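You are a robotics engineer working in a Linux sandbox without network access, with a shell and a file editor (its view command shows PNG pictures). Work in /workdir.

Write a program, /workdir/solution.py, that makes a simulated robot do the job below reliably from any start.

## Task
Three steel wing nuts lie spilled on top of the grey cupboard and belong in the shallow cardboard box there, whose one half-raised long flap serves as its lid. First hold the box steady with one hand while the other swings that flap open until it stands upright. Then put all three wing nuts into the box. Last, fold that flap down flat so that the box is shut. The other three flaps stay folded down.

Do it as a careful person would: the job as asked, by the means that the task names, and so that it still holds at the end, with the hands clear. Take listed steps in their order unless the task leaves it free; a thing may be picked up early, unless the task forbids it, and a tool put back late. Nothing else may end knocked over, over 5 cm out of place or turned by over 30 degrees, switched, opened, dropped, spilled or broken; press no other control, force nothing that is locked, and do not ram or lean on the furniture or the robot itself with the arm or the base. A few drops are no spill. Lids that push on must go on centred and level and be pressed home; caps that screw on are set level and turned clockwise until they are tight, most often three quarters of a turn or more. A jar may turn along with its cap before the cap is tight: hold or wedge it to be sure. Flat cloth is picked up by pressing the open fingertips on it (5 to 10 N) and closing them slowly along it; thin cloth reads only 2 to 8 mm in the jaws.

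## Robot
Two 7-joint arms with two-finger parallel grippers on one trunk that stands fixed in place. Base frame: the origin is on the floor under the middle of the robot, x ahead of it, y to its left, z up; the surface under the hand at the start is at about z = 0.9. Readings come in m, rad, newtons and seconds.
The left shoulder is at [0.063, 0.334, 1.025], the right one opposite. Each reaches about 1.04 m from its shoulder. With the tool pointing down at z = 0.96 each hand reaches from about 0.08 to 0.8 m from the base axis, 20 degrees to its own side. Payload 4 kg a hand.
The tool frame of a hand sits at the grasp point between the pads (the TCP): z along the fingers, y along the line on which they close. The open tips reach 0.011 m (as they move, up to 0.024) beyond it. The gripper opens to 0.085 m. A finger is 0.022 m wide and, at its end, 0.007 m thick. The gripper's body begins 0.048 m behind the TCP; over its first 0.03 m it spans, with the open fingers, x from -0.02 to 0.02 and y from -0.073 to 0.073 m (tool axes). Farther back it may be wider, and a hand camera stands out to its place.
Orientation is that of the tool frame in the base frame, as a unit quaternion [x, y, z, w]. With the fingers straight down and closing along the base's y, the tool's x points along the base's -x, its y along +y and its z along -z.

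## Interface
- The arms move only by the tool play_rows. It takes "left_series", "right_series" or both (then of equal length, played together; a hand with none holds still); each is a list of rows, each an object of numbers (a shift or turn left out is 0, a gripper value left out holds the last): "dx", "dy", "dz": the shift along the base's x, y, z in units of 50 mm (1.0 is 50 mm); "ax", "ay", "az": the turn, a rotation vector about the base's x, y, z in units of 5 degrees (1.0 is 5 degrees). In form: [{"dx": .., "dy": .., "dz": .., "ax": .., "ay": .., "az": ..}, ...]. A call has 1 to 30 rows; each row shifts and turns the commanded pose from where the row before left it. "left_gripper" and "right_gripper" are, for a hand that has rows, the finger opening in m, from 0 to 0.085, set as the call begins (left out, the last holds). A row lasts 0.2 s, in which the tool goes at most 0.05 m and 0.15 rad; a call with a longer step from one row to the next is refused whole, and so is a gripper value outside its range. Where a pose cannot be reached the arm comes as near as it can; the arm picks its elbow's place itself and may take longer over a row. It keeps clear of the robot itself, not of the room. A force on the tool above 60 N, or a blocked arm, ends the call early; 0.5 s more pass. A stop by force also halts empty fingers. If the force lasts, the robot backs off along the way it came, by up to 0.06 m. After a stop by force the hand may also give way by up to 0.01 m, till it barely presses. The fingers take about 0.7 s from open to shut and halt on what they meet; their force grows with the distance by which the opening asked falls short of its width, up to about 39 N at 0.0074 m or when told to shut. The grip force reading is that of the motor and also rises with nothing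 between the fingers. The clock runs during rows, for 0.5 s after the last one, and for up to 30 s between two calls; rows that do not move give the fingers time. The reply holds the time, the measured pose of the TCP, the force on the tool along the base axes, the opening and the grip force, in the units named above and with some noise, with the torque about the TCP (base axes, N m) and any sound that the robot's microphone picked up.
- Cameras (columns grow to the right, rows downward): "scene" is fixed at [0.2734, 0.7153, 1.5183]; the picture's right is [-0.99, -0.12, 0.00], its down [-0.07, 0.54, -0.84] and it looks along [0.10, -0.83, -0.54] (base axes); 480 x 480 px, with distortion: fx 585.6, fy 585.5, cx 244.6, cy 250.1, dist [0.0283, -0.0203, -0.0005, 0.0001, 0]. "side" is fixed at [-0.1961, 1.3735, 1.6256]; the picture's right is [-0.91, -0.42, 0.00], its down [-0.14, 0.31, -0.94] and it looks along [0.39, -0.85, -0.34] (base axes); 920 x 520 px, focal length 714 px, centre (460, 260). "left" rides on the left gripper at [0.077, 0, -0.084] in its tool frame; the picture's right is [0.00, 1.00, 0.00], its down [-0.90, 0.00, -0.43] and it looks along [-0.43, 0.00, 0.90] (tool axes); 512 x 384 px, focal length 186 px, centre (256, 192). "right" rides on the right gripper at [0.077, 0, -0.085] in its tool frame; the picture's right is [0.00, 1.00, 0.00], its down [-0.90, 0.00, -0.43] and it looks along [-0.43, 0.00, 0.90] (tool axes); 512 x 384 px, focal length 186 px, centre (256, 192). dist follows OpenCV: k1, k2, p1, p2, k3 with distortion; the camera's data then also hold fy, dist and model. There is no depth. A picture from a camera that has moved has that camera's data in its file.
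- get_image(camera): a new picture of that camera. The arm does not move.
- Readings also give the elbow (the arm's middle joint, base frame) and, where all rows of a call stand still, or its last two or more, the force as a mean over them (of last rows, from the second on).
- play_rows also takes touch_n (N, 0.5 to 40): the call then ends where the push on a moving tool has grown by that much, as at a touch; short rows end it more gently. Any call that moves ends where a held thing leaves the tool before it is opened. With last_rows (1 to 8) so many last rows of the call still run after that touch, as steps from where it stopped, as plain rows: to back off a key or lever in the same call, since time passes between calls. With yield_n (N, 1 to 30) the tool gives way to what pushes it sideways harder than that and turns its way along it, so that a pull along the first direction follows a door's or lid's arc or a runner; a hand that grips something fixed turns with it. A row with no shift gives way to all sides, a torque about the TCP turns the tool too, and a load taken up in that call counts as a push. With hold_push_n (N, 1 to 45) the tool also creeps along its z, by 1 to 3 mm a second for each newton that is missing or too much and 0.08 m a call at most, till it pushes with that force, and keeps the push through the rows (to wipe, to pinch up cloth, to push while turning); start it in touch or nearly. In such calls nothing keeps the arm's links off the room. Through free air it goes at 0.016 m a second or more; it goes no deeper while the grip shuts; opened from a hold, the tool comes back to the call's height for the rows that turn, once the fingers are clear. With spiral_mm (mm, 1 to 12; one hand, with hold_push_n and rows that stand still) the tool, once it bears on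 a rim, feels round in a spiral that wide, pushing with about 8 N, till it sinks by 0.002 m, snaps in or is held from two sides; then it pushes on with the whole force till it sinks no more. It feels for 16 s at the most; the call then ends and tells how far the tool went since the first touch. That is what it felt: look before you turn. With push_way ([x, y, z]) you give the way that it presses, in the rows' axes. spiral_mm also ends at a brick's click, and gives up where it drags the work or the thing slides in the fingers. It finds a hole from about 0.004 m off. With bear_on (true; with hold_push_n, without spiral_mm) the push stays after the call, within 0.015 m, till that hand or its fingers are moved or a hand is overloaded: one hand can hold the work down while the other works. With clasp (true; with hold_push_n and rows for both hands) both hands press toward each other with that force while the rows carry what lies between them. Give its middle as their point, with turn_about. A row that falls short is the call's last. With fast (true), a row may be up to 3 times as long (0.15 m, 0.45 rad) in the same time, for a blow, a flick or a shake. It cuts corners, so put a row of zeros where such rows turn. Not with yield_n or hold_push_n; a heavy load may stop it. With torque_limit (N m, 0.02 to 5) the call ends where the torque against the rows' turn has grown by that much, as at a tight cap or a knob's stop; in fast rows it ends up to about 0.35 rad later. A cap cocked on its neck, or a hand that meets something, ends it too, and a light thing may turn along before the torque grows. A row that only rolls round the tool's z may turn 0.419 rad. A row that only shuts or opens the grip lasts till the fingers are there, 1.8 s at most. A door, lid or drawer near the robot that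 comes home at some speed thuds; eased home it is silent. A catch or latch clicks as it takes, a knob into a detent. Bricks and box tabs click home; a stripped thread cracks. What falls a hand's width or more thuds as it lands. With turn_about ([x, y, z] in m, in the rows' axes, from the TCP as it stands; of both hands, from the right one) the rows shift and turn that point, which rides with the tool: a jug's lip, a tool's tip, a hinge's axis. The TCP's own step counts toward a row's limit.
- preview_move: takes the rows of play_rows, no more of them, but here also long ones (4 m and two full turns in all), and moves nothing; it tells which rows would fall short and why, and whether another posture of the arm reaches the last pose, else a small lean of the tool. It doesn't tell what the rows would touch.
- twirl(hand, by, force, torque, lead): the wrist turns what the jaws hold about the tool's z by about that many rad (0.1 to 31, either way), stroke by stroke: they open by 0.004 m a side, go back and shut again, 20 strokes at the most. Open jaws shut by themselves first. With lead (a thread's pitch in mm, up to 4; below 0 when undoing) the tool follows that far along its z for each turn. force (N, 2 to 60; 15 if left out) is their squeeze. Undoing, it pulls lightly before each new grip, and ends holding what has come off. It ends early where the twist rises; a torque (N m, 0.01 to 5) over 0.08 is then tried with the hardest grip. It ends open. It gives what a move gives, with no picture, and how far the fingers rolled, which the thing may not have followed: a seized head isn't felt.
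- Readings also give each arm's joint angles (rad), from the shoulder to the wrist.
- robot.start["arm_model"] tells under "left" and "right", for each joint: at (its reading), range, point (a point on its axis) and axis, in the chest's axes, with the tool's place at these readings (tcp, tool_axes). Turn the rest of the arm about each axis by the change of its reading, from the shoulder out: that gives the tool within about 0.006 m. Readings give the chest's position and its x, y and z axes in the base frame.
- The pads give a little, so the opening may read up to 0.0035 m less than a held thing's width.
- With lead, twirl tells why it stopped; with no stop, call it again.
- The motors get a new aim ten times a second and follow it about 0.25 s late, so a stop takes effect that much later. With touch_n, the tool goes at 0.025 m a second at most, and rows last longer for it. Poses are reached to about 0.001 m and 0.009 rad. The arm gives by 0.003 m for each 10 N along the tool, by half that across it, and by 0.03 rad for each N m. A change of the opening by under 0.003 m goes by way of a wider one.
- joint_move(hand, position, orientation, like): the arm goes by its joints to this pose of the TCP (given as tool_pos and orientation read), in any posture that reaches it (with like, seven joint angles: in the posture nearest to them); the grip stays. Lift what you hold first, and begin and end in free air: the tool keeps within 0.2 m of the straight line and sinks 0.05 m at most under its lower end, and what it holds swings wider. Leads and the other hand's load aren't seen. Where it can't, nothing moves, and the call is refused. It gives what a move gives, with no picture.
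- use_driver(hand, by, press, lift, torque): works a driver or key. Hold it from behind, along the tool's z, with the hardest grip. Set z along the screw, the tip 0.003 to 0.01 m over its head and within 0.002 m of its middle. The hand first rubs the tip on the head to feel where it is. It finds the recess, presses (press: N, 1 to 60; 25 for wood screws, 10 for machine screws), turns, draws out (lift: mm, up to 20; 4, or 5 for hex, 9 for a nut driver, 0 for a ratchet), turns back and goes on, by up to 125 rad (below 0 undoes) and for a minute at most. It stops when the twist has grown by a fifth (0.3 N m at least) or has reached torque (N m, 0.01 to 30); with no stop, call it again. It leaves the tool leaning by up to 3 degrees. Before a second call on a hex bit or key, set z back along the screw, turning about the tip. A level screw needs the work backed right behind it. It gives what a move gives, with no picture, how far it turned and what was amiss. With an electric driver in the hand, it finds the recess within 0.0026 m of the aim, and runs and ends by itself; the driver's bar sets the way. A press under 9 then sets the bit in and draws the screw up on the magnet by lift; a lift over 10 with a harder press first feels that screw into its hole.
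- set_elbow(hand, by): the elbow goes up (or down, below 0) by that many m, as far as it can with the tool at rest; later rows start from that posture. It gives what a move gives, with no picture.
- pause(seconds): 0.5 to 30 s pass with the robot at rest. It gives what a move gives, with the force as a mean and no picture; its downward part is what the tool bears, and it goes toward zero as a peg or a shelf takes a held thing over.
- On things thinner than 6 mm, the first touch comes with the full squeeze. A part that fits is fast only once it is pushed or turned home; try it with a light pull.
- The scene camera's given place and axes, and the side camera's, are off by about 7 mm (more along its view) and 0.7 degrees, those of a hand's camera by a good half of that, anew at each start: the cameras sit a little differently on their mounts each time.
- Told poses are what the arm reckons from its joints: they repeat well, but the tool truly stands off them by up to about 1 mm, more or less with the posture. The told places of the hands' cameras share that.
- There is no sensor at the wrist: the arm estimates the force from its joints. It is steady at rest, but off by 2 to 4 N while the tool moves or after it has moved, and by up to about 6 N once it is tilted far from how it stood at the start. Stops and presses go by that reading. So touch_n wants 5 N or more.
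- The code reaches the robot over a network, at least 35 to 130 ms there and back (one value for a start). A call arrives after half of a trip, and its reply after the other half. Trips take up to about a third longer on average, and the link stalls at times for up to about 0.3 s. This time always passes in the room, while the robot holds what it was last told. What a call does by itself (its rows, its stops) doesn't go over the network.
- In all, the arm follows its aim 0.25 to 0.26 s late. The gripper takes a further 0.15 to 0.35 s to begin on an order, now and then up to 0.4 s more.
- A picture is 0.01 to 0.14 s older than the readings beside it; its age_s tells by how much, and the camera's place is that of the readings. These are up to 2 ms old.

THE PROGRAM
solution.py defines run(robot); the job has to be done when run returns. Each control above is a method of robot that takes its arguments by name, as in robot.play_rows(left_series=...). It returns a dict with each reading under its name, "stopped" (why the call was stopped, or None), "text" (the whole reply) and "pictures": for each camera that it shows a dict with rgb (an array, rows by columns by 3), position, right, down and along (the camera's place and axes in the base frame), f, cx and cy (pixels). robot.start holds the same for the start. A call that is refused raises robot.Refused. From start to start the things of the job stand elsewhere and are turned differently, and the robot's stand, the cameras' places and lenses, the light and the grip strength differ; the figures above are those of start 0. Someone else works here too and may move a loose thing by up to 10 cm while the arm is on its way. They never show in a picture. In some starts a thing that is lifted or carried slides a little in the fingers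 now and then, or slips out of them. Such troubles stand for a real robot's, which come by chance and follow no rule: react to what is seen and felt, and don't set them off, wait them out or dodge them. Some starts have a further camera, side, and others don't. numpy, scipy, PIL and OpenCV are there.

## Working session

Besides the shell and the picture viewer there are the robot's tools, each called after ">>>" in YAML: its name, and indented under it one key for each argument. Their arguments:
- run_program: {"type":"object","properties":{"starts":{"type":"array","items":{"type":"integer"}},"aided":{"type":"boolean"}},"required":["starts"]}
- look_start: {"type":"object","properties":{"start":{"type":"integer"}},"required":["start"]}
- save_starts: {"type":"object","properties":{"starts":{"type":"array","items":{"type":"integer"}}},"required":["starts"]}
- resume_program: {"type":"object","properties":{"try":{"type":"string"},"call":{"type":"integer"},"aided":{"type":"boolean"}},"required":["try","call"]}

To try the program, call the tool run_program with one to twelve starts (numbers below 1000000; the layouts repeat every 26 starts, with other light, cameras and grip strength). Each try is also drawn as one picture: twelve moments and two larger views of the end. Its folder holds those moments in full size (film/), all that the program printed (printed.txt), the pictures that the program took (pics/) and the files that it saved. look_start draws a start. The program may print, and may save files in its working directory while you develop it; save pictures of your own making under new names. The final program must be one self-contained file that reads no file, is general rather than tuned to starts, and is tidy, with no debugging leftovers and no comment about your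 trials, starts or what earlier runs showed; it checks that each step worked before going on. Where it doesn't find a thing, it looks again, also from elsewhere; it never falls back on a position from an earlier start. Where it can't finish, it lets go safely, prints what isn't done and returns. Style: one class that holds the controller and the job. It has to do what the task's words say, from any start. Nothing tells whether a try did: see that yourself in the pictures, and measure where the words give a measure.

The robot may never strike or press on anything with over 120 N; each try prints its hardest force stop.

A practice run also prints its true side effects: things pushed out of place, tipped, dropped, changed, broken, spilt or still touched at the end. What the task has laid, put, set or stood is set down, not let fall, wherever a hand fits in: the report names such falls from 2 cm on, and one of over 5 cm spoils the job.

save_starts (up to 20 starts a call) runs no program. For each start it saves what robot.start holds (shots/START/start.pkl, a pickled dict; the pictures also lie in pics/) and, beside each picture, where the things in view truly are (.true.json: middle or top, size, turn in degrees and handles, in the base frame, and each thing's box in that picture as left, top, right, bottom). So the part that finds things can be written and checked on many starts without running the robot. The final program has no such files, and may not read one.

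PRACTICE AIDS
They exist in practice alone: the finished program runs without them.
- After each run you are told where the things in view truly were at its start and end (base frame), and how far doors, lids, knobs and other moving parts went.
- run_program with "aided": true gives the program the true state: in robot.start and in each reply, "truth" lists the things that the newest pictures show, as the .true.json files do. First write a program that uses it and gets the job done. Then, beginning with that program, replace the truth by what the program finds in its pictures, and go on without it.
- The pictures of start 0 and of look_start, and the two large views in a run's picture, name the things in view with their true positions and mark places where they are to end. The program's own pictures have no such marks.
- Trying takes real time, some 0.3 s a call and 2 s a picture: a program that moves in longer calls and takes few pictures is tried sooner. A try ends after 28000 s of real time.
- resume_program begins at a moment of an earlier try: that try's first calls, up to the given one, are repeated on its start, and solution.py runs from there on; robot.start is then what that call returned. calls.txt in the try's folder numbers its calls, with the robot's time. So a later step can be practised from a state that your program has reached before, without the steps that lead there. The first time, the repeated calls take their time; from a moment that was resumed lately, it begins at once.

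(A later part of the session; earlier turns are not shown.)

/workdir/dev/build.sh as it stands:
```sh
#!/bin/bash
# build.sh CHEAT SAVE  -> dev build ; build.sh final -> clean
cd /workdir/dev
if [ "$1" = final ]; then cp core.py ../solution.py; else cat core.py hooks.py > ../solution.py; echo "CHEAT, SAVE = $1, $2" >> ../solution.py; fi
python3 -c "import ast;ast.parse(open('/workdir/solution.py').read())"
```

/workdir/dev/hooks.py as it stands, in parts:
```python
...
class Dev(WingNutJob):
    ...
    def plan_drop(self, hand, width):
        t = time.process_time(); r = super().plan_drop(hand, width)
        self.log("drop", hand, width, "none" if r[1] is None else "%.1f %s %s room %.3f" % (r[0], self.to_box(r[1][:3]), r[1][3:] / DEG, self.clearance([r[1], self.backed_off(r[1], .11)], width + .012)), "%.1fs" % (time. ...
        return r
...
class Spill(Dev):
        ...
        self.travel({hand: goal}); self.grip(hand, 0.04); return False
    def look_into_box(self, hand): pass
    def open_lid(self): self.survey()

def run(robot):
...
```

```bash
cd /workdir; sed -n 420,790p dev/core.py
```

```text
    @staticmethod
    def grid(step):
        """Points that far apart on the plane of the cupboard's top."""
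        x, y = np.meshgrid(np.arange(*AREA[0], step), np.arange(*AREA[1], step), indexing="ij")
        return np.dstack([x, y, np.full_like(x, TABLE_Z)])

    def support(self, points):
        """The height of the surface that a nut at these places would lie on: cupboard, flap or box floor."""
        x, y, _ = np.moveaxis(self.to_box(points), -1, 0)
        opening = (x > OPENING_X[0]) & (x < OPENING_X[1]) & (np.abs(y) < OPENING_Y)
        top = np.where(opening, BOX_FLOOR, np.where(x > OPENING_X[0], BOX_TOP - CARD, BOX_TOP))
        return TABLE_Z + top * ((np.abs(x) < BOX_X) & (np.abs(y) < BOX_Y))

    def steel(self, view, points):
        """How much each point stands out from its surface as steel does; NaN where the view does not show it."""
        size = int(view["f"] * 0.034 / (view["position"][2] - TABLE_Z)) | 1
        ground = cv2.medianBlur(np.uint8(np.clip(view["colours"] * 60 + 128.5, 0, 255)), size) / np.float32(60) - 128 / 60
        bright, yellow, red = np.moveaxis(ground, -1, 0)
        change = view["colours"] - ground
        grey = (np.abs(yellow) < 0.2) & (np.abs(red) < 0.1) & (bright > -0.65)
        brown = (yellow > 0.3) & (red > 0.15 * yellow) & (red < 0.45 * yellow + 0.1)
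        on_cupboard = np.where(grey, np.abs(change[..., 0]) * (np.abs(change[..., 1]) < 0.25), np.nan)
        on_box = np.where(brown, np.maximum(-change[..., 1], 0) * 0.6 / np.maximum(yellow, 0.5), np.nan)
        contrast = np.minimum(np.where(points[..., 2] < TABLE_Z + NUT_MIDDLE + 0.001,
                                       self.sample(view, on_cupboard, points), self.sample(view, on_box, points)), 0.5)
        ray = view["position"] - points
        ray /= ray[..., 2:]
        seen = (self.sample(view, view["free"], points) > 0.99) & (np.linalg.norm(ray[..., :2], axis=-1) < 1.3)
        for share in (0.3, 0.6, 1):
            passing = points + ray * share * np.maximum(TABLE_Z + BOX_TOP - CARD - 0.001 - points[..., 2:], 0)
            seen &= passing[..., 2] > self.support(passing)
        return np.where(seen, contrast, np.nan)

    @staticmethod
    def nut_pattern(yaw):
        """A filter that answers to a hub with two wings in this direction, and not to lines or rough patches."""
        x, y = np.mgrid[-26:27, -26:27] * MAP_STEP
        along, across = np.abs(x * np.cos(yaw) + y * np.sin(yaw)), np.abs(y * np.cos(yaw) - x * np.sin(yaw))
        nut = np.exp(-(along / 0.019) ** 4 - (across / 0.004) ** 2) + np.exp(-(np.hypot(x, y) / 0.007) ** 4)
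        beyond = (along > 0.028) & (along < 0.039) & (across < 0.005)
        beside = (along < 0.025) & (across > 0.014) & (across < 0.022)
        return np.float32(nut / nut.sum() - 0.5 * beyond / beyond.sum() - 0.7 * beside / beside.sum())

    def find_nuts(self, views, least):
        """The nuts in the views, the clearest first, each as [x, y, z under it, wing direction]."""
        points = self.grid(MAP_STEP)
        points[..., 2] = self.support(points) + NUT_MIDDLE
        contrasts = np.array([self.steel(view, points) for view in views])
        count = np.isfinite(contrasts).sum(0)
        seen = (count >= min(len(views), 2)) & (self.on_top(points, 0) | (points[..., 2] > TABLE_Z + NUT_MIDDLE + 0.001))
        contrast = np.where(seen, np.nansum(contrasts, 0) / np.maximum(count, 1), 0).astype(np.float32)
        yaws = np.arange(-90, 90, 7.5) * DEG
        answers = np.array([cv2.filter2D(contrast, -1, self.nut_pattern(yaw)) for yaw in yaws])
        self.answers = answers
        score = answers.max(0) * (cv2.blur(np.float32(seen), (13, 13)) > 0.8)
        score *= cKDTree(self.feet[:, :2]).query(points[..., :2], distance_upper_bound=0.015)[0] > 1
        self.debug = contrast, score
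        nuts = []
        while len(nuts) < 8 and score.max() > least:
            peak = np.unravel_index(score.argmax(), score.shape)
            nuts.append(np.r_[points[peak] - [0, 0, NUT_MIDDLE], yaws[answers[(slice(None), *peak)].argmax()], score.max()])
            score = score * (np.linalg.norm(points[..., :2] - nuts[-1][:2], axis=-1) > 0.028)
        return nuts

    def inside(self, nut):
        return TABLE_Z < nut[2] < TABLE_Z + BOX_TOP / 2

    def survey(self):
        """Look over the cupboard from several places, new ones each time. Returns the views."""
        for _ in range(3):
            self.park(*SIDE)
            shift = np.r_[LOOKOUT_SHIFTS[self.surveys % len(LOOKOUT_SHIFTS)], 0, 0, 0, 0]
            self.surveys += 1
            views = []
            for goals in LOOKOUTS:
                self.travel({hand: goal + shift for hand, goal in goals.items()}, OPEN)
                views += [self.look(hand) for hand in goals]
            if self.find_box(views):
                self.find_clutter(views)
                return views
        raise GiveUp("the box was not found")

    def look_at_box(self, hand):
        """Look at the box from in front and from above, as the lid hardly shows edge-on. Returns whether it was seen."""
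        side, views = SIDE[hand], []
        poses = [np.r_[self.from_box([-0.16, 0.06 * side, 0.29]), self.box_turn(25 * DEG, 0, 0)],
                 np.r_[self.from_box([0.02, 0.08 * side, 0.24]), self.box_turn(25 * DEG, 0, 80 * DEG * side)]]
        for pose in sorted(poses, key=lambda pose: abs(pose[5] - self.pose(hand)[5])):
            self.travel({hand: pose})
            views.append(self.look(hand))
        return self.find_box(views)

    def box_unmoved(self, hand):
        """Whether a new picture shows the box where it was last seen."""
        box, match = self.fit_box([self.look(hand)], self.box)
        return match > 0.8 and (np.abs(box - self.box)[:3] < [0.006, 0.012, 2.5 * DEG]).all()

    def look_into_box(self, hand):
        """Note where nuts lie on the box's floor."""
        side = SIDE[hand]
        self.travel({hand: np.r_[self.from_box([0.05, 0.01 * side, 0.15]), self.box_turn(12 * DEG, 0, 12 * DEG * side)]})
        nuts = self.find_nuts([self.look(hand)], CLEAR)
        self.packed = [self.to_box(nut[:3])[:2] for nut in nuts if self.inside(nut)]

    # ------------------------------------------------------------------ the lid

    def lid_pose(self, angle, out, off, turn, tip):
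        """The pose with this turn that has a point of the tool so far out on the lid and so far off it."""
        turn = self.box_turn(*turn)
        return np.r_[self.from_box(self.on_lid(angle, out, LID_Y, off)) - self.axes(np.r_[0, 0, 0, turn]) @ tip, turn]

    def hold_box(self):
        """Grip the box's near upper edge with the left hand and bear down on it. Returns whether it holds."""
        lean, width = 40 * DEG, 0.04
        tips = self.from_box([width / 2 * np.cos(lean) - BOX_X - 0.004, HOLD_Y, BOX_TOP - width / 2 * np.sin(lean)])
        hold = self.backed_off(np.r_[tips, self.box_turn(lean, 0, 90 * DEG)], self.finger_reach(width))
        if not (self.travel({"left": hold + [-0.01, 0, 0.04, 0, 0, 0]}, width) and self.box_unmoved("right")):
            return False
        self.move("left", [hold + [0, 0, 0.01, 0, 0, 0]], step=0.01)
        touched = self.move("left", [hold - [0, 0, 0.012, 0, 0, 0]], step=0.0015, touch_n=6)
        if touched and self.pose("left")[2] < hold[2] + 0.008:
            self.grip("left", width - 0.009, hold_push_n=12, push_way=[0, 0, -1], bear_on=True)
            if self.state["left_wrist_force"][2] > 6:
                return True
        self.let_go_of_box()
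        return False

    def let_go_of_box(self):
        self.move("left", [self.pose("left") + [-0.012, 0, 0.045, 0, 0, 0]], 0.045, step=0.012)

    def push_lid_up(self, goal):
        """Push the lid from below, with the far edge of the shut fingertips, up to this angle."""
        def at(angle, off):
            return self.lid_pose(angle, FLAP - 0.019, off, [45 * DEG, 0, 0], [-0.011, 0, self.finger_reach(0)])

        start = self.box[3]
        if self.travel({"right": self.backed_off(at(start, -0.016), 0.07)}, 0):
            self.move("right", [at(start, -0.016)], step=0.015)
            self.move("right", [at(angle, -CARD / 2) for angle in np.linspace(start, goal, 12)], touch_n=15)
            self.move("right", [self.backed_off(self.pose("right"), 0.05)], step=0.02)

    def hook_lid(self):
        """Reach over the lid's edge with one fingertip, which fits in even close to a wall, and draw it halfway down."""
        def at(angle, out, off):
            return self.lid_pose(angle, out, off, [40 * DEG, 0, -90 * DEG], [0, width / 2, self.finger_reach(width)])

        start, width = self.box[3], 0.05
        if self.travel({"right": at(start, FLAP + 0.013, -0.015)}, width):
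            touched = self.move("right", [at(start, FLAP + 0.013, 0.017)], step=0.002, touch_n=6)
            lowering = self.from_box(self.on_lid(start, -0.021, 0, 0)) - self.from_box(self.on_lid(start, 0, 0, 0))
            over = self.pose("right") - [0.003 if touched else 0, 0, 0, 0, 0, 0]
            self.move("right", [over])
            self.move("right", [over + np.r_[lowering, 0, 0, 0]], step=0.003, touch_n=8)
            arc = np.linspace(start + 6 * DEG, 50 * DEG, 12)
            self.move("right", [at(a, FLAP - min(0.01 + 0.003 * k, 0.02), CARD / 2) for k, a in enumerate(arc)], touch_n=15)
            self.move("right", [self.backed_off(self.pose("right"), 0.05)], step=0.02)

    def press_lid(self, force):
        """Fold the leaning lid down, with the near edge of the shut fingertips, and press it flat."""
        def at(angle, off):
            return self.lid_pose(angle, FLAP - 0.022, off, [30 * DEG, 0, -15 * DEG], [0.011, 0, self.finger_reach(0)])

        start = min(self.box[3], 70 * DEG)
        if self.travel({"right": at(start, 0.03)}, 0):
            self.move("right", [at(angle, CARD / 2) for angle in np.linspace(start, 78 * DEG, 12)], touch_n=15)
            self.move("right", [at(SHUT, -0.008)], step=0.0008, touch_n=force)
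            self.move("right", [self.pose("right") + [0, 0, 0.05, 0, 0, 0]], step=0.015)

    def open_lid(self):
        """Hold the box with the left hand while the right swings the lid upright."""
        for _ in range(4):
            self.survey()
            if self.hold_box():
                break
        else:
            raise GiveUp("the box could not be held")
        try:
            goal = UPRIGHT
            for _ in range(4):
                self.push_lid_up(goal)
                if self.look_at_box("right") and self.box[3] < 6 * DEG:
                    return
                goal -= np.clip(self.box[3] - UPRIGHT, 0, 6 * DEG)
            raise GiveUp("the lid does not stand upright")
        finally:
            self.let_go_of_box()

    def shut_lid(self):
        """Fold the lid down with the right hand until it is seen to lie flat."""
        self.park(*SIDE)
        presses = 0
        for _ in range(8):
            if not self.look_at_box("right"):
                self.survey()
                self.park(*SIDE)
            if presses and self.box[3] > 82 * DEG:
                return
            if self.box[3] < 35 * DEG:
                self.hook_lid()
            else:
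                self.press_lid(min(7 + 3 * presses, 16))
                presses += 1
        raise GiveUp("the lid does not stay shut")

    # ------------------------------------------------------------------ the nuts

    def plan_grasp(self, hand, nut, others):
        """The best clear grasp of a nut [x, y, z under it, wing direction]: its cost, pose and opening."""
        now = self.pose(hand)
        near = self.obstacles[np.linalg.norm(self.obstacles[:, :2] - nut[:2], axis=1) < 0.25]
        near = near[near[:, 2] > nut[2] + 0.002]
        near = np.vstack([near] + [other[:3] + [r * np.cos(other[3]), r * np.sin(other[3]), 0.012]
                                   for other in others for r in (-0.018, 0, 0.018)])
        options = []
        for askew, penalty in ((0, 0), (15, 1.5), (-15, 1.5), (30, 4), (-30, 4), (45, 10), (-45, 10), (90, 12), (78, 15), (102, 15)):
            taken = max(NUT_HUB, NUT_SPAN * abs(np.sin(askew * DEG)) + 0.004)
            for half_turns, lean, roll in itertools.product(range(-2, 3), (0, 12, -12, 24, -24), (0, 8, -8)):
                yaw = nut[3] + askew * DEG + half_turns * np.pi
                if not -60 * DEG < SIDE[hand] * yaw < 240 * DEG:
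                    continue
                tilt = DEG * np.array([lean * np.cos(yaw) - roll * np.sin(yaw), lean * np.sin(yaw) + roll * np.cos(yaw)])
                pose = self.tips_at(nut[:3] + [0, 0, 0.0012], np.r_[tilt, yaw], NUT_SPAN if askew > 60 else NUT_HUB)
                cost = penalty + lean ** 2 / 100 + abs(roll) / 2 + abs(yaw) / 2 + np.abs(pose - now)[3:].sum()
                options.append((cost, pose, taken + 0.022))
        best = np.inf, None, None
        for cost, pose, opening in sorted(options, key=lambda option: option[0]):
            if cost >= best[0]:
                break
            path = [pose, self.backed_off(pose, 0.11)]
            if all(self.comfortable(hand, p) for p in path):
                room = self.clearance(path, opening, near)
                cost += 1200 * max(0.012 - room, 0) + 100 * max(0.025 - room, 0)
                if room > 0.002 and cost < best[0]:
                    best = cost, pose, opening
        return best

    def plan_drop(self, hand, width):
        """The best pose for setting a nut on the box's floor, away from those there, with its cost."""
        now, options = self.pose(hand), []
        places = itertools.product((0.03, 0.042, 0.054), np.linspace(-0.06, 0.06, 11))
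        turns = itertools.product((0, 10, 20), (0, 12, -12, 24, -24), (0, 12, 180))
        for (x, y), (lean_x, lean_y, yaw) in itertools.product(places, turns):
            turn = self.box_turn(lean_x * DEG, lean_y * DEG, SIDE[hand] * yaw * DEG)
            crowding = sum(max(0.035 + width / 2 - np.hypot(x - px, y - py), 0) for px, py in self.packed)
            cost = (lean_x + abs(lean_y)) / 8 + abs(turn[2] - now[5]) + (yaw > 90) * 3 + 400 * crowding - 60 * abs(y)
            options.append((cost, [x, y, BOX_FLOOR], turn))
        best = np.inf, None
        near = self.obstacles[np.abs(self.to_box(self.obstacles)[:, 1]) < 0.22]
        for cost, place, turn in sorted(options, key=lambda option: option[0]):
            if cost >= best[0]:
                break
            pose = self.tips_at(self.from_box(place), turn, width)
            path = [pose, self.backed_off(pose, 0.11)]
            if all(self.comfortable(hand, p) for p in path):
                room = self.clearance(path, width + 0.012, near)
                cost += 1500 * max(0.01 - room, 0)
                if room > 0.003 and cost < best[0]:
                    best = cost, pose
        return best

    def holding(self, hand):
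        return 0.0012 < self.width(hand) < NUT_SPAN + 0.005

    def pick(self, hand, nut, others):
        """Close in on a nut, looking again just above it, and lift it. Returns the grasp, or None if that failed."""
        looked = False
        for _ in range(5):
            _, grasp, opening = self.plan_grasp(hand, nut, others)
            if grasp is None:
                return None
            hover = self.backed_off(grasp, 0.06)
            change = np.abs(hover - self.pose(hand))
            if looked and change[:3].max() < 0.01 and change[3:].max() < 0.3:
                break
            if not self.travel({hand: hover}, opening):
                self.mishaps[hand] += 1
                return None
            seen, looked = [n for n in self.find_nuts([self.look(hand)], FAINT) if not self.inside(n)], True
            near = [n for n in seen if np.linalg.norm(n[:2] - nut[:2]) < (0.13 if n[4] > CLEAR else 0.02)]
            if not near:
                return None
            nut = min(near, key=lambda n: np.linalg.norm(n[:2] - nut[:2]))
            others = [n for n in seen if n is not nut and n[4] > CLEAR]
        else:
            return None
        self.move(hand, [hover, self.backed_off(grasp, 0.035)], opening, step=0.012)
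        self.move(hand, [grasp], step=0.005, touch_n=8)
        if self.pose(hand)[2] < grasp[2] + 0.004:
            self.grip(hand, 0)
            if self.holding(hand):
                self.move(hand, [self.backed_off(grasp, 0.025)], step=0.01)
                if self.holding(hand):
                    return grasp
            self.grip(hand, opening)
        self.move(hand, [hover], step=0.015)
        return None

    def set_down(self, hand, pose):
        """Lower the held nut until it stands and let go of it. Returns whether it was set down."""
        if self.holding(hand):
            self.move(hand, [pose], step=0.003, touch_n=6)
        done = self.holding(hand) and self.pose(hand)[2] < pose[2] + 0.028
        if done:
            self.grip(hand, self.width(hand) + 0.014)
        self.move(hand, [self.backed_off(pose, 0.095)], step=0.02)
        return done

    def place(self, hand, grasp):
        """Carry the held nut low over the near flap and set it down in the box. Returns whether it got there."""
        for _ in range(4):
            _, drop = self.plan_drop(hand, self.width(hand))
            if drop is None:
                break
            above = self.backed_off(drop, 0.092 / -self.axes(drop)[2, 2])
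            before = np.r_[self.from_box([-0.05, *self.to_box(above[:3])[1:]]), above[3:]]
            arrived = self.travel({hand: before})
            if self.holding(hand) and arrived and self.box_unmoved(hand):
                self.move(hand, [above, self.backed_off(drop, 0.032)], step=0.022)
                if self.set_down(hand, drop):
                    return True
            if not self.holding(hand):
                return False
            self.park(hand)
            self.look_at_box(hand)
        self.travel({hand: self.backed_off(grasp, 0.035)})
        self.set_down(hand, grasp)
        self.mishaps[hand] += 1
        return False

    def pack_nuts(self):
        """Put the nuts into the box one by one; look anew for those that were missed, moved or lost on the way."""
        placed, failures = 0, []
        for _ in range(8):
            nuts = [nut for nut in self.find_nuts(self.survey(), FAINT) if not self.inside(nut)]
            nuts.sort(key=lambda nut: -nut[4] / 2 ** sum(np.linalg.norm(nut[:2] - spot) < 0.02 for spot in failures))
            nuts = nuts[:NUTS - max(placed, len(self.packed))]
            while nuts:
                nut = nuts.pop(0)
                costs = {hand: self.plan_grasp(hand, nut, nuts)[0] + self.plan_drop(hand, NUT_HUB)[0] + 8 * self.mishaps[hand]
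                         for hand in SIDE}
                hand = min(costs, key=costs.get)
                self.park(*SIDE)
                grasp = self.pick(hand, nut, nuts) if np.isfinite(costs[hand]) else None
                if grasp is None:
                    failures.append(nut[:2])
                    continue
                placed += self.place(hand, grasp)
                self.look_into_box(hand)
            if max(placed, len(self.packed)) >= NUTS:
                return
        raise GiveUp(f"only {max(placed, len(self.packed))} of the {NUTS} wing nuts are known to be in the box, and its lid is open")

    # ------------------------------------------------------------------ the job

    def run(self):
        try:
            for hand in SIDE:
                self.calibrate(hand)
            self.open_lid()
            self.pack_nuts()
            self.shut_lid()
        except (GiveUp, self.robot.Refused) as reason:
            print(f"Not done: {reason}.")
        self.park(*SIDE)


def run(robot):
    WingNutJob(robot).run()
```

```bash
cd /workdir; grep -v "play\|^ *[0-9.]* look" runs/008_start13/log.txt | head -30 | cut -c1-260; echo; grep -v "play\|^ *[0-9.]* look" runs/008_start48/log.txt | head -20 | cut -c1-260
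```

```text
   2.3 parked [ 0.2 -0.2  0.1  1.6  0.   1.8  2.5] [ 0.3 -0.2  0.2  1.6  0.   1.8  2.4]
  11.7 box 7 [ 0.677 -0.103  0.337 42.936] match 0.99 true ([0.674, -0.101], 1.0, [45.0]) 0.3s
  17.4 parked [-0.1 -0.2 -0.   1.5 -0.   1.8  2.6] [-0.  -0.2 -0.   1.5 -0.   1.8  2.5]
  27.7 box 7 [ 0.677 -0.103  0.57  43.118] match 0.99 true ([0.674, -0.101], 1.0, [45.0]) 0.3s
  27.7 nuts [  0.361   0.231   0.9   -82.5     0.208] [  0.439  -0.011   0.9   -90.      0.192] [ 0.389  0.075  0.9   67.5    0.187] [ 0.446 -0.065  0.9   75.     0.095] +4 1.0s
  27.7 true ([0.388, 0.076, 0.91], -120.0, 0) ([0.438, -0.009, 0.91], 91.0, 0) ([0.361, 0.233, 0.91], -61.0, 0)
  27.7 grasp left [ 0.388  0.076  0.9   60.     0.2  ] 1.3 [ 0.388  0.076  0.926  0.     0.    60.   ] w0.034 room 0.050 0.0s
  27.7 drop left 0.012 none 0.2s
  27.7 grasp right [ 0.388  0.076  0.9   60.     0.2  ] 3.3 [   0.388    0.076    0.926    0.      -0.    -120.   ] w0.034 room 0.050 0.0s
  27.7 drop right 0.012 none 0.4s
  32.2 parked [-0.3 -0.2 -0.2  1.5 -0.   1.8  2.6] [ 0.1 -0.2  0.1  1.5  0.   1.8  2.5]
  32.2 grasp left [  0.438  -0.009   0.9   -89.      0.2  ] 1.8 [ 0.438 -0.009  0.926 -0.     0.    91.   ] w0.034 room 0.050 0.0s
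  32.2 drop left 0.012 none 0.3s
  32.2 grasp right [  0.438  -0.009   0.9   -89.      0.2  ] 1.7 [  0.438  -0.009   0.926   0.      0.    -89.   ] w0.034 room 0.050 0.0s
  32.2 drop right 0.012 none 0.5s
  32.2 parked [-0.3 -0.2 -0.2  1.5 -0.   1.8  2.6] [ 0.1 -0.2  0.1  1.5  0.   1.8  2.5]
  32.2 grasp left [  0.361   0.233   0.9   -61.      0.2  ] 2.5 [  0.361   0.233   0.926  -0.      0.    119.   ] w0.034 room 0.038 0.0s
  32.2 drop left 0.012 none 0.3s
  32.2 grasp right [  0.361   0.233   0.9   -61.      0.2  ] 2.7 [  0.363   0.23    0.927  -5.818  10.495 -61.   ] w0.034 room 0.044 0.0s
  32.2 drop right 0.012 none 0.5s
  32.2 parked [-0.3 -0.2 -0.2  1.5 -0.   1.8  2.6] [ 0.1 -0.2  0.1  1.5  0.   1.8  2.5]
  32.2 parked [-0.3 -0.2 -0.2  1.5 -0.   1.8  2.6] [ 0.1 -0.2  0.1  1.5  0.   1.8  2.5]
  43.8 box 7 [ 0.677 -0.104  0.214 42.576] match 0.99 true ([0.674, -0.101], 1.0, [45.0]) 0.3s
  43.8 nuts [ 0.389  0.075  0.9   60.     0.214] [  0.359   0.234   0.9   -82.5     0.189] [  0.439  -0.011   0.9   -90.      0.183] [ 0.446 -0.063  0.9   75.     0.1  ] [ 0.545 -0.288  0.9   22.5    0.092] [  0.505   0.585   0.9   -67.5     0.087] +2 0.9s
  43.8 true ([0.388, 0.076, 0.91], -120.0, 0) ([0.438, -0.009, 0.91], 91.0, 0) ([0.361, 0.233, 0.91], -61.0, 0)
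  43.8 grasp left [ 0.388  0.076  0.9   60.     0.2  ] 1.3 [ 0.388  0.076  0.926  0.     0.    60.   ] w0.034 room 0.050 0.0s
  43.8 drop left 0.012 none 0.3s
  43.8 grasp right [ 0.388  0.076  0.9   60.     0.2  ] 3.3 [   0.388    0.076    0.926    0.      -0.    -120.   ] w0.034 room 0.050 0.0s
  43.8 drop right 0.012 none 0.5s
  50.3 parked [-0.1 -0.2 -0.   1.5 -0.   1.8  2.6] [ 0.2 -0.2  0.1  1.5  0.   1.8  2.5]

   5.9 parked [ 0.3 -0.2  0.2  1.5  0.1  1.8  2.4] [-0.  -0.2 -0.   1.5 -0.   1.8  2.5]
  15.8 box 7 [ 0.682 -0.138 -2.232 43.804] match 0.99 true ([0.681, -0.137], -2.0, [45.0]) 0.3s
  18.6 parked [ 0.1 -0.2  0.1  1.5  0.   1.8  2.5] [ 0.1 -0.2  0.1  1.5  0.   1.8  2.5]
  29.1 box 7 [ 0.683 -0.138 -2.103 43.826] match 0.99 true ([0.681, -0.137], -2.0, [45.0]) 0.3s
  29.1 nuts [  0.407   0.244   0.9   -37.5     0.188] [ 0.473 -0.093  0.9   75.     0.162] [ 0.419 -0.219  0.9    7.5    0.148] [ 0.547 -0.288  0.9   15.     0.091] [ 0.445 -0.063  0.9   75.     0.081] +3 0.8s
  29.1 true ([0.418, -0.223, 0.91], -173.0, 0) ([0.473, -0.094, 0.91], 70.0, 0) ([0.405, 0.246, 0.91], -37.0, 0)
  29.1 grasp left [ 0.418 -0.223  0.9    7.     0.2  ] 1.9 [ 0.414 -0.223  0.927 11.911  1.462  7.   ] w0.034 room 0.050 0.0s
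  29.1 drop left 0.012 none 0.2s
  29.1 grasp right [ 0.418 -0.223  0.9    7.     0.2  ] 1.7 [ 0.414 -0.223  0.927 11.911  1.462  7.   ] w0.034 room 0.050 0.0s
  29.1 drop right 0.012 none 0.4s
  33.2 parked [-0.2 -0.2 -0.1  1.5 -0.   1.8  2.6] [ 0.2 -0.2  0.1  1.6  0.   1.8  2.5]
  33.2 grasp left [ 0.473 -0.094  0.9   70.     0.2  ] 1.2 [ 0.473 -0.094  0.926  0.     0.    70.   ] w0.034 room 0.036 0.0s
  33.2 drop left 0.012 none 0.2s
  33.2 grasp right [ 0.473 -0.094  0.9   70.     0.2  ] 2.3 [   0.473   -0.094    0.926    0.      -0.    -110.   ] w0.034 room 0.036 0.0s
  33.2 drop right 0.012 none 0.5s
  33.2 parked [-0.2 -0.2 -0.1  1.5 -0.   1.8  2.6] [ 0.2 -0.2  0.1  1.6  0.   1.8  2.5]
  33.2 grasp left [  0.405   0.246   0.9   -37.      0.2  ] 9.9 [  0.4     0.246   0.929  14.398  -0.833 143.   ] w0.034 room 0.015 0.0s
  33.2 drop left 0.012 none 0.2s
  33.2 grasp right [  0.405   0.246   0.9   -37.      0.2  ] 7.1 [  0.4     0.246   0.929  14.398  -0.833 -37.   ] w0.034 room 0.015 0.0s
  33.2 drop right 0.012 none 0.4s
```

```bash
cd /workdir; python3 - <<'E'
s=open('dev/hooks.py').read()
s=s.replace("    def look_into_box(self, hand): pass\n","    def look_into_box(self, hand): pass\n    def plan_drop(self, hand, width): return 0, None\n")
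open('dev/hooks.py','w').write(s)
E
dev/build.sh 1 2
```

```text
(no output)
```

>>> run_program:
  starts: [13,48]
  aided: true

```text
start 13: the program ran to its end; ended at 409 s after 247 calls; force stops 0; side effects: wing nut on the floor; wing nut was dropped, not set down; wing nut was let fall 9 cm into its place; picture: runs/009_start13/film.png
truly, at the start (base frame, m): sample carton middle [0.674, -0.101, 0.937], turned 91.0 degrees; sample carton front flap middle [0.743, -0.1, 1.011], turned to 45.0 degrees (shut 90.0, open 0.0); wing nut middle [0.388, 0.076, 0.91], turned -120.0 degrees; wing nut middle [0.438, -0.009, 0.91], turned 91.0 degrees; wing nut middle [0.361, 0.233, 0.91], turned -61.0 degrees; glue remover spray trigger middle [0.628, 0.271, 1.08], turned to -0.0 degrees (shut 0.0, open 20.0); glue remover spray middle [0.628, 0.241, 1.012], turned -90.0 degrees; measuring jug middle [0.438, 0.401, 0.972], turned -90.0 degrees; sample carton back flap middle [0.618, -0.101, 0.982], turned to 84.0 degrees (shut 90.0, open 0.0); sample carton right flap middle [0.672, 0.062, 0.972], turned to 89.4 degrees (shut 90.0, open 0.0); sample carton left flap middle [0.676, -0.264, 0.972], turned to 89.4 degrees (shut 90.0, open 0.0)
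truly, at the end (base frame, m): sample carton middle [0.674, -0.101, 0.937], turned 91.0 degrees; sample carton front flap middle [0.744, -0.1, 1.011], turned to 45.0 degrees (shut 90.0, open 0.0); wing nut middle [0.56, -0.062, 0.91], turned 108.0 degrees; wing nut middle [0.194, 0.026, 0.052], turned -74.0 degrees; wing nut middle [0.763, -0.312, 0.006], turned 13.0 degrees; measuring jug middle [0.438, 0.401, 0.972], turned -90.0 degrees; lid middle [0.458, 0.58, 1.115], turned -90.0 degrees; gear oil bottle middle [0.458, 0.58, 1.011], turned -90.0 degrees; glue remover spray trigger middle [0.628, 0.271, 1.08], turned to -0.0 degrees (shut 0.0, open 20.0); glue remover spray middle [0.628, 0.241, 1.012], turned -90.0 degrees
truly, parts that move: sample carton front flap turns from 90 (shut) to 0 (open) degrees: 45 at the start, 45 to 45 on the way, 45 at the end; glue remover spray trigger turns from 0 (shut) to 20 (open) degrees: -0 at the start, -0 to -0 on the way, -0 at the end; sample carton back flap turns from 90 (shut) to 0 (open) degrees: 84 at the start, 84 to 84 on the way, 84 at the end; sample carton right flap turns from 90 (shut) to 0 (open) degrees: 89.4 at the start, 89.4 to 89.4 on the way, 89.4 at the end; sample carton left flap turns from 90 (shut) to 0 (open) degrees: 89.4 at the start, 89.4 to 89.4 on the way, 89.4 at the end
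Not done: only 0 of the 3 wing nuts are known to be in the box, and its lid is open.

start 48: the program ran to its end; ended at 270 s after 154 calls; force stops 0; side effects: wing nut on the floor; wing nut is still touched; wing nut was dropped, not set down; wing nut was let fall 7 cm into its place; picture: runs/009_start48/film.png
truly, at the start (base frame, m): sample carton middle [0.681, -0.137, 0.937], turned 88.0 degrees; sample carton front flap middle [0.75, -0.139, 1.011], turned to 45.0 degrees (shut 90.0, open 0.0); wing nut middle [0.418, -0.223, 0.91], turned -173.0 degrees; wing nut middle [0.473, -0.094, 0.91], turned 70.0 degrees; wing nut middle [0.405, 0.246, 0.91], turned -37.0 degrees; sample carton back flap middle [0.625, -0.135, 0.982], turned to 84.0 degrees (shut 90.0, open 0.0); sample carton left flap middle [0.676, -0.3, 0.972], turned to 89.4 degrees (shut 90.0, open 0.0); glue remover spray trigger middle [0.67, 0.235, 1.08], turned to -0.0 degrees (shut 0.0, open 20.0); measuring jug middle [0.48, 0.364, 0.972], turned -90.0 degrees; glue remover spray middle [0.67, 0.204, 1.012], turned -90.0 degrees; sample carton right flap middle [0.686, 0.026, 0.972], turned to 89.4 degrees (shut 90.0, open 0.0)
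truly, at the end (base frame, m): sample carton middle [0.681, -0.137, 0.937], turned 88.0 degrees; sample carton front flap middle [0.751, -0.139, 1.011], turned to 45.0 degrees (shut 90.0, open 0.0); wing nut middle [0.279, 0.33, 1.182], turned -144.0 degrees; wing nut middle [0.419, 0.171, 0.905], turned 42.0 degrees; measuring jug middle [0.48, 0.364, 0.972], turned -90.0 degrees; lid middle [0.5, 0.544, 1.115], turned -90.0 degrees; gear oil bottle middle [0.5, 0.544, 1.011], turned -90.0 degrees; glue remover spray trigger middle [0.67, 0.235, 1.08], turned to -0.0 degrees (shut 0.0, open 20.0)
truly, parts that move: sample carton front flap turns from 90 (shut) to 0 (open) degrees: 45 at the start, 45 to 45 on the way, 45 at the end; sample carton back flap turns from 90 (shut) to 0 (open) degrees: 84 at the start, 84 to 84 on the way, 84 at the end; sample carton left flap turns from 90 (shut) to 0 (open) degrees: 89.4 at the start, 89.4 to 89.4 on the way, 89.4 at the end; glue remover spray trigger turns from 0 (shut) to 20 (open) degrees: -0 at the start, -0 to -0 on the way, -0 at the end; sample carton right flap turns from 90 (shut) to 0 (open) degrees: 89.4 at the start, 89.4 to 89.4 on the way, 89.4 at the end
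Not done: enough.
```

```bash
cd /workdir; for s in 13 48; do grep -v "play\|^ *[0-9.]* look\|grasp \|parked\| box " runs/009_start$s/log.txt | cut -c1-300; echo; done
```

```text
  26.7 nuts [  0.361   0.231   0.9   -82.5     0.206] [ 0.439 -0.011  0.9   82.5    0.198] [ 0.388  0.073  0.9   67.5    0.192] [ 0.446 -0.065  0.9   75.     0.094] +4 1.0s
  26.7 true ([0.388, 0.076, 0.91], -120.0, 0) ([0.438, -0.009, 0.91], 91.0, 0) ([0.361, 0.233, 0.91], -61.0, 0)
  33.2 nuts [ 0.388  0.073  0.9   60.     0.281] [  0.437  -0.006   0.9   -90.      0.201] [  0.443  -0.06    0.9   -22.5     0.124] +2 0.4s
  33.2 true ([0.388, 0.076, 0.91], -120.0, 0) ([0.438, -0.009, 0.91], 91.0, 0) ([0.361, 0.233, 0.91], -61.0, 0)
  40.5 PICKED True 0.0124
  51.7 nuts [  0.553  -0.06    0.9   -67.5     0.157] [  0.356  -0.054   0.9   -30.      0.086] [ 0.449 -0.066  0.9   37.5    0.085] +1 0.5s
  51.7 true ([0.56, -0.062, 0.91], 108.0, 0) ([0.397, 0.032, 0.91], 80.0, 0) ([0.361, 0.233, 0.91], -61.0, 0)
  53.2 nuts [ 0.4    0.031  0.9   82.5    0.301] [  0.553  -0.059   0.9   -67.5     0.157] [  0.352  -0.017   0.9   -75.      0.134] [  0.446  -0.063   0.9   -15.      0.12 ] [ 0.352 -0.051  0.9   67.5    0.094] +1 0.5s
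  53.2 true ([0.56, -0.062, 0.91], 108.0, 0) ([0.397, 0.032, 0.91], 80.0, 0) ([0.361, 0.233, 0.91], -61.0, 0)
  60.3 PICKED True 0.0124
  69.4 nuts [  0.362   0.232   0.9   -60.      0.281] [  0.49    0.228   0.9   -22.5     0.275] [  0.352   0.156   0.9   -75.      0.144] [  0.352   0.126   0.9   -67.5     0.102] +2 0.4s
  69.4 true ([0.56, -0.062, 0.91], 108.0, 0) ([0.494, 0.229, 0.91], 161.0, 0) ([0.361, 0.233, 0.91], -61.0, 0)
  76.5 PICKED True 0.0124
  94.8 nuts [  0.539  -0.267   0.9   -22.5     0.18 ] [  0.497   0.228   0.9   -15.      0.171] [  0.557  -0.057   0.9   -67.5     0.144] [ 0.445 -0.065  0.9   75.     0.1  ] [  0.505   0.586   0.9   -67.5     0.099] +3 0.9s
  94.8 true ([0.56, -0.062, 0.91], 108.0, 0) ([0.494, 0.229, 0.91], 161.0, 0) ([0.538, -0.267, 0.91], -6.0, 0)
 102.9 nuts [ 0.503  0.226  0.9   -7.5    0.183] +2 0.4s
 102.9 true ([0.56, -0.062, 0.91], 108.0, 0) ([0.494, 0.229, 0.91], 161.0, 0) ([0.538, -0.267, 0.91], -6.0, 0)
 110.0 PICKED True 0.0124
 121.3 nuts [ 0.539 -0.269  0.9   -7.5    0.233] +4 0.4s
 121.3 true ([0.56, -0.062, 0.91], 108.0, 0) ([0.194, 0.026, 0.052], -74.0, 90) ([0.538, -0.267, 0.91], -6.0, 0)
 128.2 PICKED True 0.0124
 148.4 nuts [  0.559  -0.06    0.9   -67.5     0.155] [ 0.548  0.168  0.9   15.     0.155] [ 0.446 -0.063  0.9   82.5    0.093] [  0.482   0.424   0.9   -75.      0.09 ] [ 0.547 -0.288  0.9   22.5    0.082] +3 0.9s
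 148.4 true ([0.56, -0.062, 0.91], 108.0, 0) ([0.194, 0.026, 0.052], -74.0, 90) ([0.549, 0.164, 0.905], 158.0, 114)
 155.2 nuts +0 0.4s
 155.2 true ([0.56, -0.062, 0.91], 108.0, 0) ([0.194, 0.026, 0.052], -74.0, 90) ([0.549, 0.164, 0.905], 158.0, 114)
 165.1 PICKED False 0.034
 171.5 nuts [  0.55    0.168   0.9   -22.5     0.183] +2 0.5s
 171.5 true ([0.56, -0.062, 0.91], 108.0, 0) ([0.194, 0.026, 0.052], -74.0, 90) ([0.549, 0.164, 0.905], 158.0, 114)
 178.7 PICKED True 0.0124
 196.6 nuts [  0.44   -0.141   0.9   -90.      0.191] [  0.559  -0.063   0.9   -67.5     0.133] [  0.446  -0.065   0.9   -90.      0.096] [  0.53    0.42    0.9   -82.5     0.096] +4 1.0s
 196.6 true ([0.56, -0.062, 0.91], 108.0, 0) ([0.194, 0.026, 0.052], -74.0, 90) ([0.443, -0.14, 0.905], 108.0, 114)
 205.3 nuts [  0.442  -0.135   0.9   -90.      0.207] [  0.551  -0.062   0.9   -67.5     0.174] [  0.445  -0.065   0.9   -22.5     0.114] +1 0.4s
 205.3 true ([0.56, -0.062, 0.91], 108.0, 0) ([0.194, 0.026, 0.052], -74.0, 90) ([0.443, -0.14, 0.905], 108.0, 114)
 213.2 PICKED True 0.016
 223.9 nuts +0 0.4s
 223.9 true ([0.56, -0.062, 0.91], 108.0, 0) ([0.194, 0.026, 0.052], -74.0, 90) ([0.395, -0.149, 0.91], -144.0, 0)
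 233.6 PICKED False 0.034
 246.7 nuts [ 0.397 -0.147  0.9   37.5    0.201] [  0.557  -0.06    0.9   -67.5     0.129] [  0.446  -0.065   0.9   -90.      0.096] [ 0.553 -0.255  0.9   15.     0.081] +4 0.9s
 246.7 true ([0.56, -0.062, 0.91], 108.0, 0) ([0.194, 0.026, 0.052], -74.0, 90) ([0.395, -0.149, 0.91], -144.0, 0)
 257.1 nuts [ 0.394 -0.152  0.9   37.5    0.23 ] +2 0.4s
 257.1 true ([0.56, -0.062, 0.91], 108.0, 0) ([0.194, 0.026, 0.052], -74.0, 90) ([0.395, -0.149, 0.91], -144.0, 0)
 265.2 PICKED True 0.0124
 275.5 nuts +0 0.4s
 275.5 true ([0.56, -0.062, 0.91], 108.0, 0) ([0.194, 0.026, 0.052], -74.0, 90) ([0.508, 0.201, 0.91], -153.0, 0)
 285.4 PICKED False 0.034
 298.6 nuts [ 0.508  0.198  0.9   30.     0.173] [  0.559  -0.06    0.9   -67.5     0.146] [ 0.446 -0.065  0.9   82.5    0.094] [ 0.547 -0.288  0.9   22.5    0.085] +4 1.0s
 298.6 true ([0.56, -0.062, 0.91], 108.0, 0) ([0.194, 0.026, 0.052], -74.0, 90) ([0.508, 0.201, 0.91], -153.0, 0)
 309.1 nuts [ 0.506  0.199  0.9   30.     0.218] +3 0.4s
 309.1 true ([0.56, -0.062, 0.91], 108.0, 0) ([0.194, 0.026, 0.052], -74.0, 90) ([0.508, 0.201, 0.91], -153.0, 0)
 316.9 PICKED True 0.0124
 328.5 nuts +0 0.4s
 328.5 true ([0.56, -0.062, 0.91], 108.0, 0) ([0.194, 0.026, 0.052], -74.0, 90) ([0.763, -0.312, 0.006], 13.0, 90)
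 338.4 PICKED False 0.034
 352.1 nuts [  0.557  -0.057   0.9   -67.5     0.134] [  0.5     0.586   0.9   -15.      0.115] [  0.446  -0.065   0.9   -90.      0.1  ] [ 0.545 -0.288  0.9   22.5    0.089] +4 1.0s
 352.1 true ([0.56, -0.062, 0.91], 108.0, 0) ([0.194, 0.026, 0.052], -74.0, 90) ([0.763, -0.312, 0.006], 13.0, 90)
 361.4 nuts +0 0.4s
 361.4 true ([0.56, -0.062, 0.91], 108.0, 0) ([0.194, 0.026, 0.052], -74.0, 90) ([0.763, -0.312, 0.006], 13.0, 90)
 370.8 PICKED False 0.034
 384.1 nuts [  0.559  -0.059   0.9   -67.5     0.154] [  0.446  -0.063   0.9   -90.      0.094] +6 0.9s
 384.1 true ([0.56, -0.062, 0.91], 108.0, 0) ([0.194, 0.026, 0.052], -74.0, 90) ([0.763, -0.312, 0.006], 13.0, 90)
 394.6 nuts +0 0.4s
 394.6 true ([0.56, -0.062, 0.91], 108.0, 0) ([0.194, 0.026, 0.052], -74.0, 90) ([0.763, -0.312, 0.006], 13.0, 90)
 405.6 PICKED False 0.034

  28.9 nuts [  0.407   0.244   0.9   -37.5     0.178] [ 0.473 -0.093  0.9   75.     0.158] [ 0.418 -0.219  0.9    7.5    0.14 ] [ 0.472  0.58   0.9   60.     0.103] [ 0.548 -0.288  0.9   22.5    0.091] [ 0.445 -0.063  0.9   75.     0.082] +2 0.9s
  28.9 true ([0.418, -0.223, 0.91], -173.0, 0) ([0.473, -0.094, 0.91], 70.0, 0) ([0.405, 0.246, 0.91], -37.0, 0)
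  36.0 nuts [ 0.469 -0.102  0.9   75.     0.247] [ 0.419 -0.222  0.9    0.     0.177] [ 0.442 -0.072  0.9   45.     0.117] +1 0.5s
  36.0 true ([0.418, -0.223, 0.91], -173.0, 0) ([0.473, -0.094, 0.91], 70.0, 0) ([0.405, 0.246, 0.91], -37.0, 0)
  44.0 PICKED True 0.0122
  55.3 nuts [  0.55   -0.108   0.9   -45.      0.318] [ 0.473 -0.099  0.9   82.5    0.272] [ 0.551 -0.255  0.9   15.     0.11 ] [  0.355  -0.116   0.9   -30.      0.098] +2 0.5s
  55.3 true ([0.554, -0.106, 0.905], 120.0, 114) ([0.473, -0.094, 0.91], 70.0, 0) ([0.405, 0.246, 0.91], -37.0, 0)
  62.6 PICKED True 0.0122
  75.2 PICKED False 0.034
  88.7 nuts [  0.457   0.234   0.9   -82.5     0.268] [ 0.559 -0.105  0.9   67.5    0.248] [  0.403   0.249   0.9   -45.      0.177] [  0.497   0.588   0.9   -75.      0.173] [  0.445  -0.063   0.9   -82.5     0.09 ] +3 1.0s
  88.7 true ([0.554, -0.106, 0.905], 120.0, 114) ([0.455, 0.229, 0.905], -90.0, 114) ([0.405, 0.246, 0.91], -37.0, 0)
  97.5 nuts [ 0.554 -0.104  0.9   -7.5    0.244] [ 0.446 -0.066  0.9   37.5    0.105] +1 0.4s
  97.5 true ([0.554, -0.106, 0.905], 120.0, 114) ([0.455, 0.229, 0.905], -90.0, 114) ([0.405, 0.246, 0.91], -37.0, 0)
 106.0 PICKED True 0.0153
 116.2 nuts [ 0.461  0.22   0.9   67.5    0.292] [  0.353   0.243   0.9   -82.5     0.29 ] [  0.41    0.237   0.9   -37.5     0.271] [  0.392   0.259   0.9   -75.      0.084] +2 0.5s
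 116.2 true ([0.395, -0.163, 0.905], 29.0, 114) ([0.455, 0.229, 0.905], -90.0, 114) ([0.405, 0.246, 0.91], -37.0, 0)
 123.5 PICKED True 0.0088
 135.2 nuts [  0.407   0.243   0.9   -45.      0.298] [  0.352   0.178   0.9   -75.      0.123] +2 0.5s
 135.2 true ([0.395, -0.163, 0.905], 29.0, 114) ([0.387, -0.078, 0.906], -79.0, 90) ([0.405, 0.246, 0.91], -37.0, 0)
 142.7 PICKED True 0.0129
 160.8 nuts [ 0.392 -0.077  0.9   60.     0.209] [ 0.388 -0.164  0.9   22.5    0.2  ] [ 0.56   0.142  0.9   22.5    0.194] [ 0.548 -0.288  0.9   22.5    0.093] [ 0.472  0.58   0.9   60.     0.083] [  0.446  -0.063   0.9   -75.      0.082] +2 0.9s
 160.8 true ([0.395, -0.163, 0.905], 29.0, 114) ([0.387, -0.078, 0.906], -79.0, 90) ([0.56, 0.138, 0.905], 46.0, 114)
 172.3 nuts [  0.385  -0.077   0.9   -60.      0.291] [ 0.386 -0.17   0.9    0.     0.194] [ 0.382 -0.105  0.9   52.5    0.096] +3 0.5s
 172.3 true ([0.395, -0.163, 0.905], 29.0, 114) ([0.387, -0.078, 0.906], -79.0, 90) ([0.56, 0.138, 0.905], 46.0, 114)
 180.5 PICKED True 0.0167
 191.0 nuts [  0.391  -0.092   0.9   -90.      0.268] [  0.47   -0.093   0.9   -15.      0.242] [  0.379  -0.066   0.9   -45.      0.157] [ 0.352 -0.137  0.9   75.     0.123] [  0.448  -0.075   0.9   -60.      0.121] [ 0.352 -0.108  0.9   67.5    0.098] +0 0.5s
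 191.0 true ([0.473, -0.083, 0.906], -6.0, 90) ([0.387, -0.078, 0.906], -79.0, 90) ([0.56, 0.138, 0.905], 46.0, 114)
 198.4 PICKED True 0.0156
 208.7 nuts [ 0.557  0.132  0.9   30.     0.261] [ 0.701  0.118  0.9   15.     0.139] [ 0.706  0.088  0.9   15.     0.09 ] +1 0.5s
 208.7 true ([0.473, -0.083, 0.906], -6.0, 90) ([0.511, -0.07, 0.91], -64.0, 0) ([0.56, 0.138, 0.905], 46.0, 114)
 216.1 PICKED True 0.016
 232.8 nuts [ 0.419  0.165  0.9   15.     0.175] [  0.472  -0.087   0.9   -67.5     0.157] [  0.512  -0.069   0.9   -67.5     0.145] [ 0.545 -0.288  0.9   22.5    0.097] +4 1.0s
 232.8 true ([0.473, -0.083, 0.906], -6.0, 90) ([0.511, -0.07, 0.91], -64.0, 0) ([0.419, 0.171, 0.905], 42.0, 114)
 239.7 nuts [  0.47   -0.087   0.9   -60.      0.179] [  0.508  -0.074   0.9   -45.      0.137] [  0.446  -0.066   0.9   -60.      0.121] [ 0.352 -0.075  0.9   75.     0.089] +1 0.4s
 239.7 true ([0.473, -0.083, 0.906], -6.0, 90) ([0.511, -0.07, 0.91], -64.0, 0) ([0.419, 0.171, 0.905], 42.0, 114)
 248.1 PICKED True 0.0153
 259.1 nuts [  0.352  -0.129   0.9   -75.      0.399] [  0.352  -0.177   0.9   -67.5     0.332] [  0.515  -0.072   0.9   -60.      0.295] +1 0.4s
 259.1 true ([0.728, -0.508, 0.005], -111.0, 114) ([0.511, -0.07, 0.91], -64.0, 0) ([0.419, 0.171, 0.905], 42.0, 114)
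 266.2 PICKED True 0.0129
```

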